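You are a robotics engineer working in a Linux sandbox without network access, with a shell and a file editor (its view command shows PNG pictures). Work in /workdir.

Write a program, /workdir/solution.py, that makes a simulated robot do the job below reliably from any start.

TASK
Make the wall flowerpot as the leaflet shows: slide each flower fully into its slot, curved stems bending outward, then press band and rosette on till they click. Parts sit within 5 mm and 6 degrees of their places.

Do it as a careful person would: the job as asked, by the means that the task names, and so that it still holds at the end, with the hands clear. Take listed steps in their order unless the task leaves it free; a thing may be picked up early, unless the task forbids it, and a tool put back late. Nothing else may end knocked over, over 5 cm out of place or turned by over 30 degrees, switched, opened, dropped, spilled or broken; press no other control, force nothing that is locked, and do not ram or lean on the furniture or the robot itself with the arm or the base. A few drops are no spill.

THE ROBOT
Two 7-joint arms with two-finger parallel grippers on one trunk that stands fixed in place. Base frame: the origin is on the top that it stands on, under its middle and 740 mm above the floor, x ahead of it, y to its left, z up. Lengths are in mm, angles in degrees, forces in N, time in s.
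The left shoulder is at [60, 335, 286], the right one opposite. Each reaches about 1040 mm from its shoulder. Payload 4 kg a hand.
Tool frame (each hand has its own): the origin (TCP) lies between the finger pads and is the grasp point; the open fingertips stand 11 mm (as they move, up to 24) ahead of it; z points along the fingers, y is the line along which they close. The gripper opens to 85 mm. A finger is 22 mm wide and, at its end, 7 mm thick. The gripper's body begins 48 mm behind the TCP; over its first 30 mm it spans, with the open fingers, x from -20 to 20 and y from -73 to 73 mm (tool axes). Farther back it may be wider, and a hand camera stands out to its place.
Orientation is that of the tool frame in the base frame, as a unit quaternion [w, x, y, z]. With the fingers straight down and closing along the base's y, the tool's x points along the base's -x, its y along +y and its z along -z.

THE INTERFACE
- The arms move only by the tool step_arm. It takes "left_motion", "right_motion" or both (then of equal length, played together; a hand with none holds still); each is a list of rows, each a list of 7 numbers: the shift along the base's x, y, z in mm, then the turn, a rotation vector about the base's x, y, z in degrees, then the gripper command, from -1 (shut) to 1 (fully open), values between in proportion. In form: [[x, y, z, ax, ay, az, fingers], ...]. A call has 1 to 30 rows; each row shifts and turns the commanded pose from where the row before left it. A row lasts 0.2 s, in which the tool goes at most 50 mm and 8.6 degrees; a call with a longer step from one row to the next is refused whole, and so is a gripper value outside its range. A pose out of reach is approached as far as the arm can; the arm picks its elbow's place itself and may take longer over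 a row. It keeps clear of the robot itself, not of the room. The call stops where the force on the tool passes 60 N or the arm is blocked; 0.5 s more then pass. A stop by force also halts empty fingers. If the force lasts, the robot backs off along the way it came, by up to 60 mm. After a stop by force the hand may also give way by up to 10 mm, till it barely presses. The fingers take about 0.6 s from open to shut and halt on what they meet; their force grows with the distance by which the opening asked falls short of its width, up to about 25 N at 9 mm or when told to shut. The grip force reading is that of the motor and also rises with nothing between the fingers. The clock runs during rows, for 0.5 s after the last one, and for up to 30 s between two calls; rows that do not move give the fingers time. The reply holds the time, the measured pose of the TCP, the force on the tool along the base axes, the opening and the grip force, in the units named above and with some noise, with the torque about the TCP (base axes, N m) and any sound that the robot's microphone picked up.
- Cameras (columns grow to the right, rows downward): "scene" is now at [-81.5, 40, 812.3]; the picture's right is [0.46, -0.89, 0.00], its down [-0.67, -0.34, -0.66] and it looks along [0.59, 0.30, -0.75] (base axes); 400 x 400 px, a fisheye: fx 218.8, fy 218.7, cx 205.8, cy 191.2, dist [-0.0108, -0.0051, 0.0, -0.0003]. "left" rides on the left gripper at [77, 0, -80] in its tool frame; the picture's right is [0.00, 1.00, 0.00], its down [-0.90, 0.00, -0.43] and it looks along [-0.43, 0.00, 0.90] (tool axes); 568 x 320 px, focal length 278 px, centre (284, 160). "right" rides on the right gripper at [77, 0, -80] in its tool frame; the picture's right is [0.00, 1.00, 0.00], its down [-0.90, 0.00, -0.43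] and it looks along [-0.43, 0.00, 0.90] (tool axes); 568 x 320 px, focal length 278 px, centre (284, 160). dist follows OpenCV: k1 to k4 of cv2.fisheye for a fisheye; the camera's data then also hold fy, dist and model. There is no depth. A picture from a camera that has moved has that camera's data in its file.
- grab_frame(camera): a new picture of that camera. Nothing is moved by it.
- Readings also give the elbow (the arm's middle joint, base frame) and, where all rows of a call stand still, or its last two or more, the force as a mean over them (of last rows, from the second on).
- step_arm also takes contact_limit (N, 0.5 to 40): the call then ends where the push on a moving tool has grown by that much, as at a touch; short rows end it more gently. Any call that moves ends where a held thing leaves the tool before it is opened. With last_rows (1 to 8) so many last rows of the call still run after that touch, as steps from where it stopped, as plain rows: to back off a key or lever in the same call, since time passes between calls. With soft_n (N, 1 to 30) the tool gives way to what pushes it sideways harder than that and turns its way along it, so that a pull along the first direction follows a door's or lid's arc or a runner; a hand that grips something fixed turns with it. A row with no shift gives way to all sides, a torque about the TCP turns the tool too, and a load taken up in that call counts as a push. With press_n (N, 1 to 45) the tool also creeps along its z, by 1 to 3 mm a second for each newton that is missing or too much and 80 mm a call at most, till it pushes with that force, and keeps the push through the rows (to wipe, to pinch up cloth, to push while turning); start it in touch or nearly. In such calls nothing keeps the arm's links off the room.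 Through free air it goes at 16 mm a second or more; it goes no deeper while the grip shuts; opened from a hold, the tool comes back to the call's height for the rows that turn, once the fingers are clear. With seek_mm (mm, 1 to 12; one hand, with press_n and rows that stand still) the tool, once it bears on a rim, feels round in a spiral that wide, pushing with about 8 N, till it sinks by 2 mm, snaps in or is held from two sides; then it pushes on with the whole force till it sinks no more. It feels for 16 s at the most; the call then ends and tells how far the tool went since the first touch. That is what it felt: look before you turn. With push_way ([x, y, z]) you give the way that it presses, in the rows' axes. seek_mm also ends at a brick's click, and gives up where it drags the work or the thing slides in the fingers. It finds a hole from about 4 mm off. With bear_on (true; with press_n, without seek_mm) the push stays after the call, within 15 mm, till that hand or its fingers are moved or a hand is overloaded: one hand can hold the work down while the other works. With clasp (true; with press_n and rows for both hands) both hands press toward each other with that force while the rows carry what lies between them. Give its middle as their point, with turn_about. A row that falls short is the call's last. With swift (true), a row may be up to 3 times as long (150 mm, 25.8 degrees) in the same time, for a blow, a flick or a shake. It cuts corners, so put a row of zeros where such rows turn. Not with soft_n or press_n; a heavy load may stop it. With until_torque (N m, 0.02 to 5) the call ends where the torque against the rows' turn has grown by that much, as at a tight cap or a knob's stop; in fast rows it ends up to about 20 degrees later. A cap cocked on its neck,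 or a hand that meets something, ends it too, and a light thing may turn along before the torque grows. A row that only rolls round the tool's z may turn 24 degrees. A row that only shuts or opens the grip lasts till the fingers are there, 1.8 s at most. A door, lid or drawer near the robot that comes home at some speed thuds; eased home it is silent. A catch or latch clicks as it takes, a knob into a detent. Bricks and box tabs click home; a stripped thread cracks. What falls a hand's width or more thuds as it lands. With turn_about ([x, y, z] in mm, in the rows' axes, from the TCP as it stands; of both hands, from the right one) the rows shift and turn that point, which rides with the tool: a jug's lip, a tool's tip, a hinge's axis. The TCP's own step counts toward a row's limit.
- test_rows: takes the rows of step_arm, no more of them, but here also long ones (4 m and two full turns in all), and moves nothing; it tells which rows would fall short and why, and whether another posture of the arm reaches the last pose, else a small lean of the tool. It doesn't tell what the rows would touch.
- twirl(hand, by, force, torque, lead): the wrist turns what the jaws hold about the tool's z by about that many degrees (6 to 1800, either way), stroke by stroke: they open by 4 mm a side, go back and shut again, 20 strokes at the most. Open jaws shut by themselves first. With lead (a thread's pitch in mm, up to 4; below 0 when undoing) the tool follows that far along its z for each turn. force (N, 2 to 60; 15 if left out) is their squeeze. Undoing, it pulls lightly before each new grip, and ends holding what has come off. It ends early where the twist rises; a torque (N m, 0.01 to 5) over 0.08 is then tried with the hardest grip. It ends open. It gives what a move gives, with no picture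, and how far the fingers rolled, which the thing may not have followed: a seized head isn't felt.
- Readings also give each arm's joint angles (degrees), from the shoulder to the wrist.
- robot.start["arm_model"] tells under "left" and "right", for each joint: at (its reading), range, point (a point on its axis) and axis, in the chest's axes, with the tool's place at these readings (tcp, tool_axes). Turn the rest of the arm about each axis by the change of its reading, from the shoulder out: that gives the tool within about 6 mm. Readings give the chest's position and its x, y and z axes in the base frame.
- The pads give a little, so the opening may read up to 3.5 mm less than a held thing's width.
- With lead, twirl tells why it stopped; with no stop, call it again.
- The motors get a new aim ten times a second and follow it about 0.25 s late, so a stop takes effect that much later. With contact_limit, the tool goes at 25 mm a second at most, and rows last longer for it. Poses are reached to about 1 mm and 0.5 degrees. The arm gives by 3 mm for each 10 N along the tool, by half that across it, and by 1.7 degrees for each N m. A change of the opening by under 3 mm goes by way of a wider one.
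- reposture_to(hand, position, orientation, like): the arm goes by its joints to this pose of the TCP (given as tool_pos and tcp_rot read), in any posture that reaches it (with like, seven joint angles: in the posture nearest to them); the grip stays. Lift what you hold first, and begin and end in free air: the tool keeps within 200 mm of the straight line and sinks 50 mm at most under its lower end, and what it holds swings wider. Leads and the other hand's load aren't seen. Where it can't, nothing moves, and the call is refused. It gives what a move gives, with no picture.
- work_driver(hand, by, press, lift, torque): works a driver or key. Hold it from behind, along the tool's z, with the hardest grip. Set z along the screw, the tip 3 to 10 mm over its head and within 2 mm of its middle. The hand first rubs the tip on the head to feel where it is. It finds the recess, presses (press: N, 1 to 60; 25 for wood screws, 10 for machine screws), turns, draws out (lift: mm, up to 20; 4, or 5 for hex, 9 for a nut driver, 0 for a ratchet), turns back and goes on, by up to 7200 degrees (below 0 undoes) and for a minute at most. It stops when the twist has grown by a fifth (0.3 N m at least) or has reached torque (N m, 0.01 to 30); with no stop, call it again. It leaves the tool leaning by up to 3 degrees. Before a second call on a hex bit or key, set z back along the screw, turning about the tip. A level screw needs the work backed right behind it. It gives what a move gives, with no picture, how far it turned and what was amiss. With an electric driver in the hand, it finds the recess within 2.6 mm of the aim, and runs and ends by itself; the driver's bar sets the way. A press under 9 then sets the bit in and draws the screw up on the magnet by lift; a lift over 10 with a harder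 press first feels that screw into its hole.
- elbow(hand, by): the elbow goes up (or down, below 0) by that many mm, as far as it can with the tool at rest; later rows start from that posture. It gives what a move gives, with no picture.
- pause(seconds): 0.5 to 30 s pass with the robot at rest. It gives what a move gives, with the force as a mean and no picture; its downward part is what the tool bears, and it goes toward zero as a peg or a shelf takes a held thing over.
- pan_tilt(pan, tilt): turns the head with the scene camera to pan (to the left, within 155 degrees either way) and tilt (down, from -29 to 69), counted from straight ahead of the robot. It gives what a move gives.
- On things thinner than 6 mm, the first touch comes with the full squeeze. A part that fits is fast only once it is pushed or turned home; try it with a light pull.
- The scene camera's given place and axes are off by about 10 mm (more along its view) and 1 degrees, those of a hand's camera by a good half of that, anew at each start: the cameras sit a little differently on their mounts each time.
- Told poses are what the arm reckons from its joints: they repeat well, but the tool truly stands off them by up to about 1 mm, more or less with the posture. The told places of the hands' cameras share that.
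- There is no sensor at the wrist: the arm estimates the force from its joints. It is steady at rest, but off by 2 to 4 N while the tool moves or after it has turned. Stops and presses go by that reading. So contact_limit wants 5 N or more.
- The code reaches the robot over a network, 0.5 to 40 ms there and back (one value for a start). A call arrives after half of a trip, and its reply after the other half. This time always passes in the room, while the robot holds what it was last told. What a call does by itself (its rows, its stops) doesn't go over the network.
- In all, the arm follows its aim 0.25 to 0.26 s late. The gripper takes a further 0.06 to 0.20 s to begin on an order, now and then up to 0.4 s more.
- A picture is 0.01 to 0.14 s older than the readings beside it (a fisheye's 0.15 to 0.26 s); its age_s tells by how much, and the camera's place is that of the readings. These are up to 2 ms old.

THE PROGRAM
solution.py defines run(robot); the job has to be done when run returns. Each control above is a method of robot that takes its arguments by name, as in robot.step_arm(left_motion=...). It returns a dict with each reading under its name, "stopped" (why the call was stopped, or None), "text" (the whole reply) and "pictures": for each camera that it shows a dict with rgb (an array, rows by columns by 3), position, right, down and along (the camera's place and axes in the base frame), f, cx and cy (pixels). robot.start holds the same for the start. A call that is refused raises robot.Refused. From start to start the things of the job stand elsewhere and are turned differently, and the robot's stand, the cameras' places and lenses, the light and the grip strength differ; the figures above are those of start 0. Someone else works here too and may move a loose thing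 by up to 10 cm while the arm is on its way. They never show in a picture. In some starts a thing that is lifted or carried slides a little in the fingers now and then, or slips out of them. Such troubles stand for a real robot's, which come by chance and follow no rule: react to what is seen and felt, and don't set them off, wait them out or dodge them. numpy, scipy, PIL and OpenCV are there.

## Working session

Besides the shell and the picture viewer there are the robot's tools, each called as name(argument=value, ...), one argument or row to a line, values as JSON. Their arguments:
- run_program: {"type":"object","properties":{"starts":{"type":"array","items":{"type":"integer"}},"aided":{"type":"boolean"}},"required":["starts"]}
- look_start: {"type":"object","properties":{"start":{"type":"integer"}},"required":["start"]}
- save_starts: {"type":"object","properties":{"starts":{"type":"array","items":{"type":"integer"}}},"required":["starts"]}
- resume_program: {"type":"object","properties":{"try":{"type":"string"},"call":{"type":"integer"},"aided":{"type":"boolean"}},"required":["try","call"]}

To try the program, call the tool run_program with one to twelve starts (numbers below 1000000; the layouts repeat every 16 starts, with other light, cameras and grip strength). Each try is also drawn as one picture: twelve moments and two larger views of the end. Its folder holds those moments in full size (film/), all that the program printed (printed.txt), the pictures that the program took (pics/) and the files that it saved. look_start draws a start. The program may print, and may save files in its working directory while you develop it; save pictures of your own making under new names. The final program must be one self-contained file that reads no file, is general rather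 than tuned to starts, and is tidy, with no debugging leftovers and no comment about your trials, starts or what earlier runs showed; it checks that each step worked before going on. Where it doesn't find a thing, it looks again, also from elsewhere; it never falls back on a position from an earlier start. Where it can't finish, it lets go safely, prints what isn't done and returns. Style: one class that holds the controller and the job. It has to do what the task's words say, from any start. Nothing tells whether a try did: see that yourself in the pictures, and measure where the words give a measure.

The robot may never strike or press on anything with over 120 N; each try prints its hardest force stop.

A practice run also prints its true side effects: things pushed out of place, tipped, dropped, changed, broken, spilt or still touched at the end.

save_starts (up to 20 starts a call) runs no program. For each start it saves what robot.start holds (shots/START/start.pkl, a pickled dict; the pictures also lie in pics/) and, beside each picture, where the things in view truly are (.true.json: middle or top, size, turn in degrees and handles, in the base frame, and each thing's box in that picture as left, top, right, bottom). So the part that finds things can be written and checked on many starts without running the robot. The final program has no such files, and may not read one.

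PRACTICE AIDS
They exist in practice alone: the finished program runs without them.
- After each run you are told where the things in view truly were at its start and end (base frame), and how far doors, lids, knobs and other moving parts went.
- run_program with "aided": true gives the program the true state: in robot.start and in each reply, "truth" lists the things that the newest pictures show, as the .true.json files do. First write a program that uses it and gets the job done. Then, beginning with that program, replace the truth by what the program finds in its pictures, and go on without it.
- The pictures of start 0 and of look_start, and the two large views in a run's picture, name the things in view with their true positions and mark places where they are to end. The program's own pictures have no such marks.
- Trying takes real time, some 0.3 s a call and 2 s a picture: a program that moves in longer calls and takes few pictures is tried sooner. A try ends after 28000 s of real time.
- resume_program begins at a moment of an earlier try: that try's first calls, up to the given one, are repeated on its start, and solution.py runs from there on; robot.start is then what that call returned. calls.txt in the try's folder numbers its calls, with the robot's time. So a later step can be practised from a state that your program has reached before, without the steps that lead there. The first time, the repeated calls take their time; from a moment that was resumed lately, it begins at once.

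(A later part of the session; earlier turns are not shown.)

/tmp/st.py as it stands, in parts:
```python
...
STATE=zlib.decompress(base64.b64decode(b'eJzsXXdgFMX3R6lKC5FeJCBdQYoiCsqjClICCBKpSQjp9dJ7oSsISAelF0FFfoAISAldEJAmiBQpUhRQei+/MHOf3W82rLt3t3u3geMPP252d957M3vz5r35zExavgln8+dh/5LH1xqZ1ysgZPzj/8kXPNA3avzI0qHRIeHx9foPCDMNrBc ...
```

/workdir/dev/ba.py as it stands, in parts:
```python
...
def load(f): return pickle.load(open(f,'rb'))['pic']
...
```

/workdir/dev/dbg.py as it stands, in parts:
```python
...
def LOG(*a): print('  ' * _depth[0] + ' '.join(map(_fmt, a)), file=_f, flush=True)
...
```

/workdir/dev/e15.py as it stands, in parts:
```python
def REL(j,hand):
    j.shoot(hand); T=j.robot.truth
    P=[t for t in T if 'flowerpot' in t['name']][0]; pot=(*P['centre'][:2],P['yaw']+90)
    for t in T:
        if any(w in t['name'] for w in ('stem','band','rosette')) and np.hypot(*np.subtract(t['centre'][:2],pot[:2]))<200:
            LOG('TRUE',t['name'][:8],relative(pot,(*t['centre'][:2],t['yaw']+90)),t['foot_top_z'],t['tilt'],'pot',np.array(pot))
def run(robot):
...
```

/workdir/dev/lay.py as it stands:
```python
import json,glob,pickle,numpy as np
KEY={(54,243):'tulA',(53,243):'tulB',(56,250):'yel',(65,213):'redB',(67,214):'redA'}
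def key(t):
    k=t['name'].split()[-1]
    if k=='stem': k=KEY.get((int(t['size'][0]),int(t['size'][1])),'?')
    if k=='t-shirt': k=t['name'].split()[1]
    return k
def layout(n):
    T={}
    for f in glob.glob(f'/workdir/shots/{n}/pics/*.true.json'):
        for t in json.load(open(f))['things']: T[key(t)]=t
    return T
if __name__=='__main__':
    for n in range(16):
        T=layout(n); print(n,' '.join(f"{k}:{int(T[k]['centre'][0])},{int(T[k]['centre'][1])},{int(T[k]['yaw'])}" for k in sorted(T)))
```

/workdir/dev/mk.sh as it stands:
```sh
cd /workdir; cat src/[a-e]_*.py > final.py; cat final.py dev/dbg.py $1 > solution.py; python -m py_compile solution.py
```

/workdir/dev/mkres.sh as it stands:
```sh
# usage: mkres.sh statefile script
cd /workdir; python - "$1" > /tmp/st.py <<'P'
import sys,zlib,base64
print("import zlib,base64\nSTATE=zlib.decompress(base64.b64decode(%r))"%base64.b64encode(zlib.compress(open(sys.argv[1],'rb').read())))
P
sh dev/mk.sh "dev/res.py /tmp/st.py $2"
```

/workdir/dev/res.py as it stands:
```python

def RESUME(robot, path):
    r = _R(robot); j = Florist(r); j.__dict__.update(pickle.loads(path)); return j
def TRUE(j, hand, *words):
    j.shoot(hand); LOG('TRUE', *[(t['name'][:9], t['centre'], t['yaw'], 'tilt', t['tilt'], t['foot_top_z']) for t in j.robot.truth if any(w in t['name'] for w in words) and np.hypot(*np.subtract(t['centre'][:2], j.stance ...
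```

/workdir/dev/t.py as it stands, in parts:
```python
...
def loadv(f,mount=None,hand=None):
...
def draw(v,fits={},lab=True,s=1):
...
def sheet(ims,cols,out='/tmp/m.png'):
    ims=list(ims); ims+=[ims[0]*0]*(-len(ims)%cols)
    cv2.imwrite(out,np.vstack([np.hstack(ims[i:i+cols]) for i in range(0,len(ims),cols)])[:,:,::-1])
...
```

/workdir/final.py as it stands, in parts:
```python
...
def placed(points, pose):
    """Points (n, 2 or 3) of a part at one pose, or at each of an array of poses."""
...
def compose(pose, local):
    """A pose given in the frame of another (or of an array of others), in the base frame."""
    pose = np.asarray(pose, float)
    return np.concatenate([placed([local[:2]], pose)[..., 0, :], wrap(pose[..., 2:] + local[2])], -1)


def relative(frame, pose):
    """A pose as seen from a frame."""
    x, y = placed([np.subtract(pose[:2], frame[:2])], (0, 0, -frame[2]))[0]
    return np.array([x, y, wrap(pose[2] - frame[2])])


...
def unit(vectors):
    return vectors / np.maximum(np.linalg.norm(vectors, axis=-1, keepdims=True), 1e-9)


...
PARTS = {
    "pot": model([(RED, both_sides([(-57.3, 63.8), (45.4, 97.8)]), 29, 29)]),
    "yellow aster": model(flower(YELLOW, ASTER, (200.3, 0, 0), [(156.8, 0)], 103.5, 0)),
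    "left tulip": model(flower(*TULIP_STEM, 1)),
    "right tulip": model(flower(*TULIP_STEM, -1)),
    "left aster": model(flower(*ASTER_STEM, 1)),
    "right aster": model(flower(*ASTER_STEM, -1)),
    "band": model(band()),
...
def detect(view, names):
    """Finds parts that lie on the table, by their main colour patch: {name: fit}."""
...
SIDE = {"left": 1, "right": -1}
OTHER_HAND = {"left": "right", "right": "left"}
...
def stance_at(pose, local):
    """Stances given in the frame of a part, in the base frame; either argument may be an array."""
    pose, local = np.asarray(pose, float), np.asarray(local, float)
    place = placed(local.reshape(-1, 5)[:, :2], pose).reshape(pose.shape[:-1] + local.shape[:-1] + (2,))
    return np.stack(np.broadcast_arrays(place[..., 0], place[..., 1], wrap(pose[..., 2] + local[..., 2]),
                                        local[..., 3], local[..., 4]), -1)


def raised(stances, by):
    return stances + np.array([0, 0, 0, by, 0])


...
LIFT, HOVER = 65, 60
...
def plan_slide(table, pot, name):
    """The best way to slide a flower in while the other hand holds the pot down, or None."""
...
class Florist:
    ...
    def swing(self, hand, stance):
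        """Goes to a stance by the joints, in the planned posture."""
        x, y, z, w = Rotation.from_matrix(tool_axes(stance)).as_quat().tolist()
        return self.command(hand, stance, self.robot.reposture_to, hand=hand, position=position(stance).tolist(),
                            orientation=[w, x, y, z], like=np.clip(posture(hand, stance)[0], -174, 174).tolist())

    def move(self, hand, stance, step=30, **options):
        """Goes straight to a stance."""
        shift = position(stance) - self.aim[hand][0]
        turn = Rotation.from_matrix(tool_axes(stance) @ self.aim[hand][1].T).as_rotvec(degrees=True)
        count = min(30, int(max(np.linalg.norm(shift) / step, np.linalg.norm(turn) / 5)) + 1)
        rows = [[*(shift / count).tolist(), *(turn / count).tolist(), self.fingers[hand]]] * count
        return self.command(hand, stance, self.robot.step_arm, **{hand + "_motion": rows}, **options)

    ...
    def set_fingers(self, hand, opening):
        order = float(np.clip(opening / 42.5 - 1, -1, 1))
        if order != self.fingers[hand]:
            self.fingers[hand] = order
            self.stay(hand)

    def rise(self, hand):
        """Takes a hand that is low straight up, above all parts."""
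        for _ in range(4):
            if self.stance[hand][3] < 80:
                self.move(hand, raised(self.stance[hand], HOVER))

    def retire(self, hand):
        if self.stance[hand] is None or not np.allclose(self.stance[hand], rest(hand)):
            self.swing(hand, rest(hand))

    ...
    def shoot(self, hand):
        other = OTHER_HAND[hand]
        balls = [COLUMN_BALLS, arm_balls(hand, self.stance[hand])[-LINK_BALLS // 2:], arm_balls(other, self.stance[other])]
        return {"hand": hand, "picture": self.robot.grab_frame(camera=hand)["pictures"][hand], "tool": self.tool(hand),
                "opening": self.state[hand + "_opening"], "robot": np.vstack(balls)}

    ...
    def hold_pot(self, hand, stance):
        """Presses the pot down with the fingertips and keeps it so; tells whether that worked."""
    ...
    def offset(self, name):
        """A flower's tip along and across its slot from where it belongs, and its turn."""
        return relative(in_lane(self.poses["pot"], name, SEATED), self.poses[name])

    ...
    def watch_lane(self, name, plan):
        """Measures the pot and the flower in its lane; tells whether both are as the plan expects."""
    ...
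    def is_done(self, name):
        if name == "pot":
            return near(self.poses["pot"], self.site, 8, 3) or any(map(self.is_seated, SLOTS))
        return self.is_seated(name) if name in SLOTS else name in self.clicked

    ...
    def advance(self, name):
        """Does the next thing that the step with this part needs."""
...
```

View /tmp/m.png

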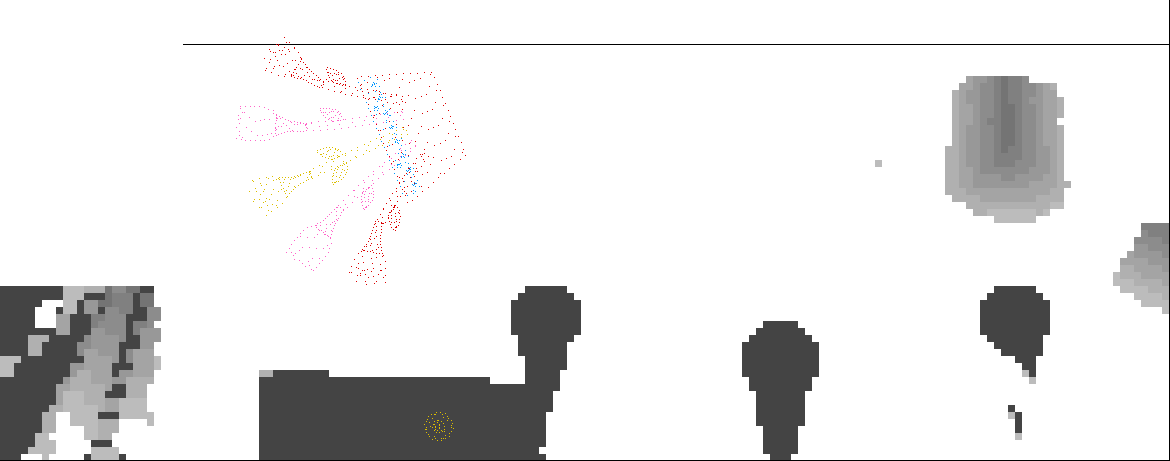

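```bash
cd /workdir && cat > /tmp/t12.py <<'E'
exec(open('/workdir/dev/t.py').read())
ims=[]
for f in sorted(glob.glob('runs/022_start0/p0*.pkl')):
    v=loadv(f); d=detect(v,list(PARTS))
    if 'rosette' in d and d['rosette']['pose'][0]<100:
        print(f,{k:(x['pose'].round(),round(float(x['score']),2),round(float(x['seen']),2)) for k,x in d.items()}); ims.append(draw(v,d))
sheet(ims[:2],1)
import json
for s in range(16):
    T={}
    for f in glob.glob(f'shots/{s}/**/*.true.json',recursive=True):
        j=json.load(open(f))
        for t in (j if isinstance(j,list) else j.get('things',[])): T[(t['name'],round(t['centre'][1]/20))]=t
    print(s,[(t['name'][:14],[int(c) for c in t['centre']]) for t in T.values() if not any(w in t['name'] for w in ('stem','flowerpot','band','rosette'))][:6])
TB=pickle.load(open('dev/tables.pkl','rb'))
for n,(tb,T) in TB.items():
    B=np.vstack([placed(PARTS[k]['body'],p) for k,p in T.items()]); print(n,B.min(0).round(),B.max(0).round(),tb['edge'])
E
python /tmp/t12.py
```

```text
Traceback (most recent call last):
  File "/tmp/t12.py", line 7, in <module>
    sheet(ims[:2],1)
    ~~~~~^^^^^^^^^^^
  File "<string>", line 36, in sheet
IndexError: list index out of range
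```

View /tmp/m.png

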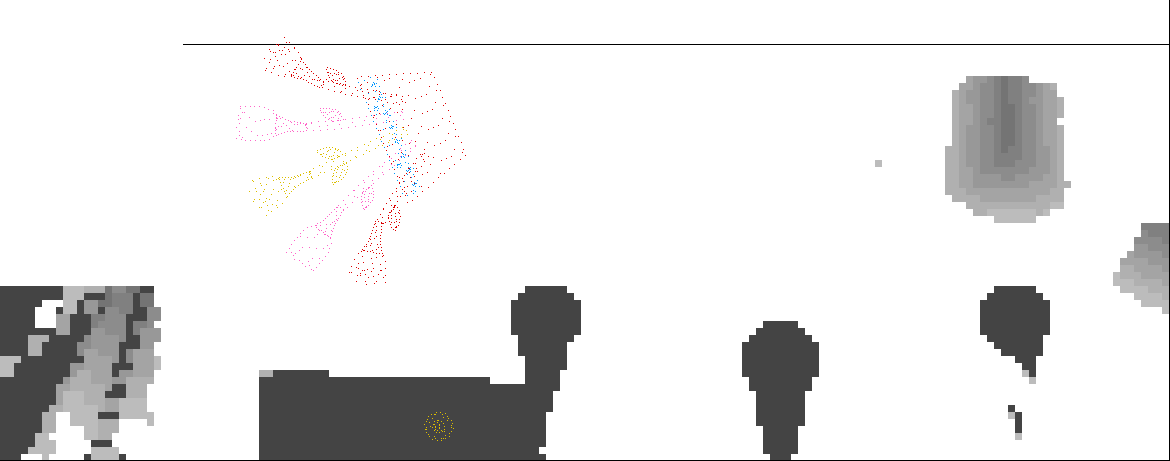

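```bash
cd /workdir && cat > /tmp/t12.py <<'E'
exec(open('/workdir/dev/t.py').read())
ims=[]; prev=None
for f in sorted(glob.glob('runs/019_start0/p0*.pkl'))[:32]+sorted(glob.glob('runs/021_start0/p0*.pkl')):
    P=pickle.load(open(f,'rb'))['poses']
    if 'rosette' in P and P['rosette'][0]<100:
        v=loadv(prev); d=detect(v,list(PARTS))
        print(prev,{k:(x['pose'].round(),round(float(x['score']),2),round(float(x['seen']),2)) for k,x in d.items()}); ims.append(draw(v,d)); break
    prev=f
sheet(ims[:2],1)
import json
for s in range(16):
    T={}
    for f in glob.glob(f'shots/{s}/**/*.true.json',recursive=True):
        j=json.load(open(f))
        for t in (j if isinstance(j,list) else j.get('things',[])): T[(t['name'],round(t['centre'][1]/20))]=t
    print(s,[(t['name'][:14],[int(c) for c in t['centre']]) for t in T.values() if not any(w in t['name'] for w in ('stem','flowerpot','band','rosette'))][:6])
TB=pickle.load(open('dev/tables.pkl','rb'))
for n,(tb,T) in TB.items():
    B=np.vstack([placed(PARTS[k]['body'],p) for k,p in T.items()]); print(n,B.min(0).round(),B.max(0).round(),tb['edge'])
E
python /tmp/t12.py
```

```text
runs/021_start0/p025.pkl {'band': (array([-34., 454.,   3.]), 0.32, 1.0), 'left aster': (array([218., 389., 106.]), 0.98, 1.0), 'pot': (array([326., 523., 113.]), 0.96, 1.0), 'left tulip': (array([309., 515., 131.]), 0.79, 0.93), 'rosette': (array([-96., 488.,   6.]), 0.82, 0.91)}
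0 [('folded white t', [301, -325, 30]), ('folded blue t-', [306, -319, 10])]
1 [('folded white t', [301, -125, 30]), ('folded blue t-', [306, -119, 10])]
2 []
3 [('folded white t', [251, -175, 30]), ('folded blue t-', [256, -169, 10])]
4 []
5 [('folded white t', [251, -275, 30]), ('folded blue t-', [256, -269, 10])]
6 [('leaflet', [-67, 628, 133]), ('folded white t', [251, -175, 30]), ('folded blue t-', [256, -169, 10])]
7 [('folded white t', [301, -125, 30]), ('folded blue t-', [306, -119, 10])]
8 [('folded white t', [301, -225, 30]), ('folded blue t-', [306, -219, 10])]
9 [('folded white t', [301, -125, 30]), ('folded blue t-', [306, -119, 10])]
10 []
11 [('folded white t', [251, -275, 30]), ('folded blue t-', [256, -269, 10])]
12 []
13 [('folded white t', [301, -125, 30]), ('folded blue t-', [306, -119, 10])]
14 [('folded white t', [301, -225, 30]), ('folded blue t-', [306, -219, 10])]
15 [('folded white t', [301, -125, 30]), ('folded blue t-', [306, -119, 10])]
0 [  74. -146.] [401. 841.] 450.0
1 [118.  42.] [ 431. 1035.] 450.0
2 [  79. -371.] [425. 572.] 450.0
3 [ 46. -43.] [ 384. 1006.] 400.0
4 [  99. -236.] [454. 632.] 450.0
5 [  33. -102.] [365. 902.] 400.0
6 [30. 18.] [379. 989.] 400.0
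7 [122.  29.] [ 427. 1013.] 450.0
8 [ 85. -59.] [439. 956.] 450.0
9 [72. 39.] [ 403. 1027.] 450.0
10 [  84. -362.] [397. 581.] 450.0
11 [   2. -110.] [388. 861.] 400.0
12 [  -4. -226.] [374. 761.] 400.0
13 [114.  20.] [ 441. 1041.] 440.0
14 [ 22. -61.] [399. 970.] 450.0
15 [108. 129.] [ 424. 1043.] 450.0
```

View /tmp/m.png

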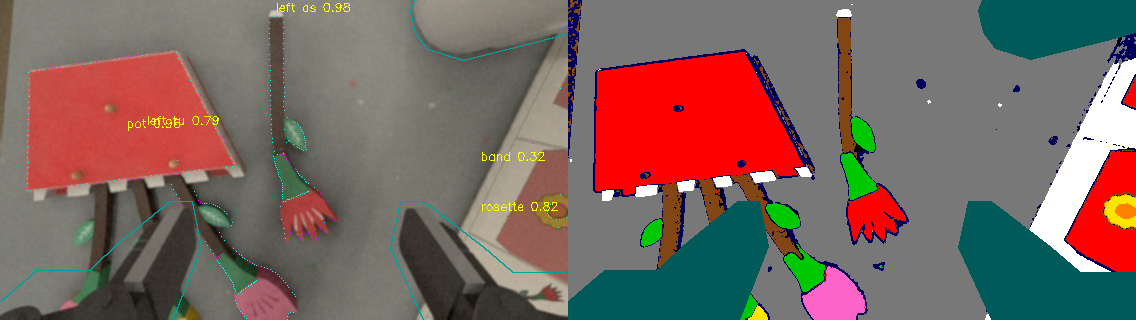

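```bash
cd /workdir && cat > dev/e16.py <<'E'
def REL(j,hand,words=('stem','band','rosette')):
    j.shoot(hand); T=j.robot.truth
    P=[t for t in T if 'flowerpot' in t['name']][0]; pot=(*P['centre'][:2],P['yaw']+90)
    for t in T:
        if any(w in t['name'] for w in words) and np.hypot(*np.subtract(t['centre'][:2],pot[:2]))<200:
            LOG('TRUE',t['name'][:8],relative(pot,(*t['centre'][:2],t['yaw']+90)),t['foot_top_z'],t['tilt'],'pot',np.array(pot))
def run(robot):
  try:
    j=RESUME(robot,STATE); j.poses['rosette']=np.array([303,-6,7.])
    for k in range(3):
        if not j.is_done('rosette'): j.advance('rosette')
    REL(j,[h for h in SIDE if j.stance[h][3]<290][0])
    held=False
    for name in ('left aster','right aster','left tulip','right tulip','yellow aster'):
        plan=plan_slide(j.table,j.poses['pot'],name); hand=plan['hand']; holder=OTHER_HAND[hand]
        if not held: j.retire(holder); j.watch_lane(name,plan); held=j.hold_pot(holder,plan['hold'])
        j.watch_lane(name,plan)
        for side in (1,-1):
            g=plan['neck']; st=stance_at(j.poses[name],g['stance'])
            j.swing(hand,raised(st,HOVER)); j.set_fingers(hand,g['opening']); j.move(hand,raised(st,20)); j.move(hand,raised(st,2),contact_limit=8)
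            d=placed([(0,side*(20 if side>0 else 28))],(0,0,j.poses[name][2]))[0]
            j.move(hand,j.stance[hand]+(*d,0,0,0),1.5,contact_limit=5)
            j.move(hand,j.stance[hand]-(*(unit(d)*6),0,0,0))
            j.rise(hand)
            j.poses[name]=compose(j.poses[name],(0,0,0))
            j.watch_lane(name,plan); LOG('WIG',name,side,j.offset(name))
  except Exception: LOG(traceback.format_exc())
E
sh dev/mkres.sh runs/022_start0/state35.pkl dev/e16.py; tail -2 runs/022_start0/calls.txt
```

```text
379 816.5 s grab_frame
380 816.7 s grab_frame
```

resume_program(
  try="022_start0",
  call=380,
  aided=true,
)

```text
start 0: the program ran to its end; ended at 1073 s after 144 calls; force stops 0; side effects: wp pot is still touched; picture: runs/023_start0/film.png
truly, at the start (base frame, mm): slotted flowerpot middle [338.0, 402.0, 19.0], turned -101.0 degrees; tulip stem middle [255.0, 77.0, 11.0], turned 91.0 degrees; aster stem middle [219.0, 803.0, 11.0], turned 84.0 degrees; tulip stem middle [265.0, 688.0, 11.0], turned 93.0 degrees; aster stem middle [177.0, 194.0, 11.0], turned 78.0 degrees; scalloped rim band middle [190.0, -67.0, 6.0], turned 123.0 degrees; foam rosette middle [303.0, -6.0, 8.0], turned 7.0 degrees; folded white t-shirt middle [301.0, -325.0, 30.0], turned 91.0 degrees; folded blue t-shirt middle [306.0, -319.0, 10.0], turned 89.0 degrees
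truly, at the end (base frame, mm): slotted flowerpot middle [328.0, 529.0, 19.0], turned 27.0 degrees; aster stem middle [190.0, 537.0, 11.0], turned 58.0 degrees; tulip stem middle [213.0, 598.0, 11.0], turned 42.0 degrees; aster stem middle [273.0, 645.0, 11.0], turned 25.0 degrees; tulip stem middle [343.0, 661.0, 11.0], turned 10.0 degrees; aster stem middle [403.0, 644.0, 11.0], turned -5.0 degrees; scalloped rim band middle [313.0, 558.0, 35.0], turned 27.0 degrees; foam rosette middle [336.0, 513.0, 37.0], turned 100.0 degrees; leaflet middle [-115.0, 538.0, 133.0], turned 87.0 degrees
```

```bash
cd /workdir && cut -c1-170 runs/023_start0/log.txt | grep -v "^ *pic" | sed -n '18,42p'; grep -E "WIG|STOP|contact_limit=5" runs/023_start0/log.txt | cut -c1-150
```

```text
    > find left rosette [302.7 -6.8 24.9 90.0 0.0]
      . 5 repo l 824.50 [307.6, -4.1, 178.0] F [-4.2, -1.1, 3.1] op 85.30
      fit rosette {pose=[302.6 -7.0 24.4] score=1.00 seen=1.00 spread=0.31} moved [-0.2 -0.2 -0.5] lift 0.00
    > take left rosette {stance=[0.0 0.0 0.0 25.0 0.0]}
      . 7 repo l 826.50 [302.2, -7.3, 85.0] F [-4.4, -0.3, 1.9] op 85.30
      fit rosette {pose=[302.4 -7.1 24.6] score=1.00 seen=1.00 spread=0.19} moved [-0.2 0.0 0.2] lift 0.00
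      . 9 step l 827.50 [302.4, -7.0, 85.0] F [-4.2, -0.4, 2.1] op 56.00
      . 10 step l 828.40 [302.7, -6.9, 51.2] F [-4.2, -0.2, 4.1] op 56.00
      . 11 step l 830.00 [302.4, -6.9, 24.0] F [1.2, -0.9, -0.2] op 56.00 contact_limit=8
      . 12 step l 831.60 [302.3, -6.5, 25.1] F [1.0, -0.4, -1.5] op 40.90
    < take True
    . 13 step l 833.30 [302.3, -7.1, 90.2] F [0.9, -0.2, -2.7] op 40.90
    . 14 repo l 834.80 [311.4, 122.3, 90.0] F [1.5, -1.9, -3.9] op 40.90
    . 15 repo l 836.60 [320.1, 251.1, 90.2] F [2.2, -1.1, -3.2] op 40.90
    . 16 repo l 838.40 [328.3, 379.8, 90.0] F [3.9, -0.6, -3.4] op 40.90
    . 17 repo l 840.10 [337.1, 509.0, 89.7] F [4.1, -0.2, -3.6] op 40.90
  < carry True
  > press_on rosette {hand=left grip={stance=[0.0 0.0 0.0 25.0 0.0]} goal=[337.1 508.7 112.1] crowding=[]}
    . 18 step l 840.80 [337.2, 509.4, 114.5] F [3.4, 0.1, -4.3] op 40.90
    fit rosette {pose=[336.3 509.0 112.8] score=0.95 seen=0.96 spread=0.15} moved [0.6 0.6 0.7] lift 89.46
    fit pot {pose=[330.7 528.1 112.4] score=0.83 seen=0.50 spread=0.23} moved [1.4 -1.4 0.3] lift 0.00
    . 20 step l 841.80 [338.3, 511.1, 66.4] F [5.1, -1.3, -2.6] op 40.90
    . 21 step l 844.90 [338.6, 511.1, 54.2] F [-1.1, 0.7, 0.1] op 40.90 contact_limit=8 {'heard': 'snap'}
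    . 22 step l 847.40 [338.6, 511.5, 51.9] F [-6.6, 1.0, 24.5] op 40.90 press_n=25
    . 23 step l 849.00 [338.5, 511.5, 51.6] F [-1.6, 0.9, -1.3] op 56.00
. 41 step l 889.60 [159.6, 564.5, 31.0] F [2.8, 1.2, -1.4] op 36.80 contact_limit=5
WIG left aster 1 [2.3 -2.8 2.2]
. 51 step l 913.20 [173.3, 585.2, 30.5] F [0.0, -0.4, -2.7] op 36.50 contact_limit=5 STOP the force on the tool changed by as much as w
WIG left aster -1 [4.0 -0.6 -1.4]
. 63 step l 935.20 [376.1, 687.1, 31.2] F [3.1, -1.7, -1.1] op 36.80 contact_limit=5
WIG right aster 1 [1.8 -0.1 1.4]
. 73 step l 949.80 [403.9, 686.9, 30.8] F [-0.5, 0.0, -1.4] op 36.50 contact_limit=5 STOP the force on the tool changed by as much as w
WIG right aster -1 [1.4 2.2 -1.9]
. 85 step l 970.00 [202.6, 611.6, 31.4] F [0.7, 0.9, -0.6] op 24.10 contact_limit=5 STOP the force on the tool changed by as much as w
WIG left tulip 1 [1.2 -1.9 2.4]
. 95 step l 991.10 [220.7, 629.3, 31.4] F [0.4, -0.2, -0.3] op 23.50 contact_limit=5 STOP the force on the tool changed by as much as w
WIG left tulip -1 [1.7 -0.5 -1.8]
. 107 step l 1011.00 [316.0, 674.4, 31.7] F [0.5, -0.1, -1.5] op 24.10 contact_limit=5 STOP the force on the tool changed by as much as w
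WIG right tulip 1 [0.1 0.2 2.5]
. 117 step l 1027.70 [335.8, 678.4, 31.3] F [-2.0, -0.1, -2.8] op 24.10 contact_limit=5 STOP the force on the tool changed by as much as w
WIG right tulip -1 [0.3 0.7 -2.2]
. 129 step l 1046.60 [244.4, 661.6, 31.5] F [2.4, 1.4, -1.8] op 24.90 contact_limit=5 STOP the force on the tool changed by as much as w
WIG yellow aster 1 [0.8 -1.5 2.6]
. 139 step l 1065.70 [266.4, 672.5, 31.5] F [-1.0, -2.9, -1.0] op 24.10 contact_limit=5 STOP the force on the tool changed by as much as w
WIG yellow aster -1 [0.7 0.8 -2.8]
```

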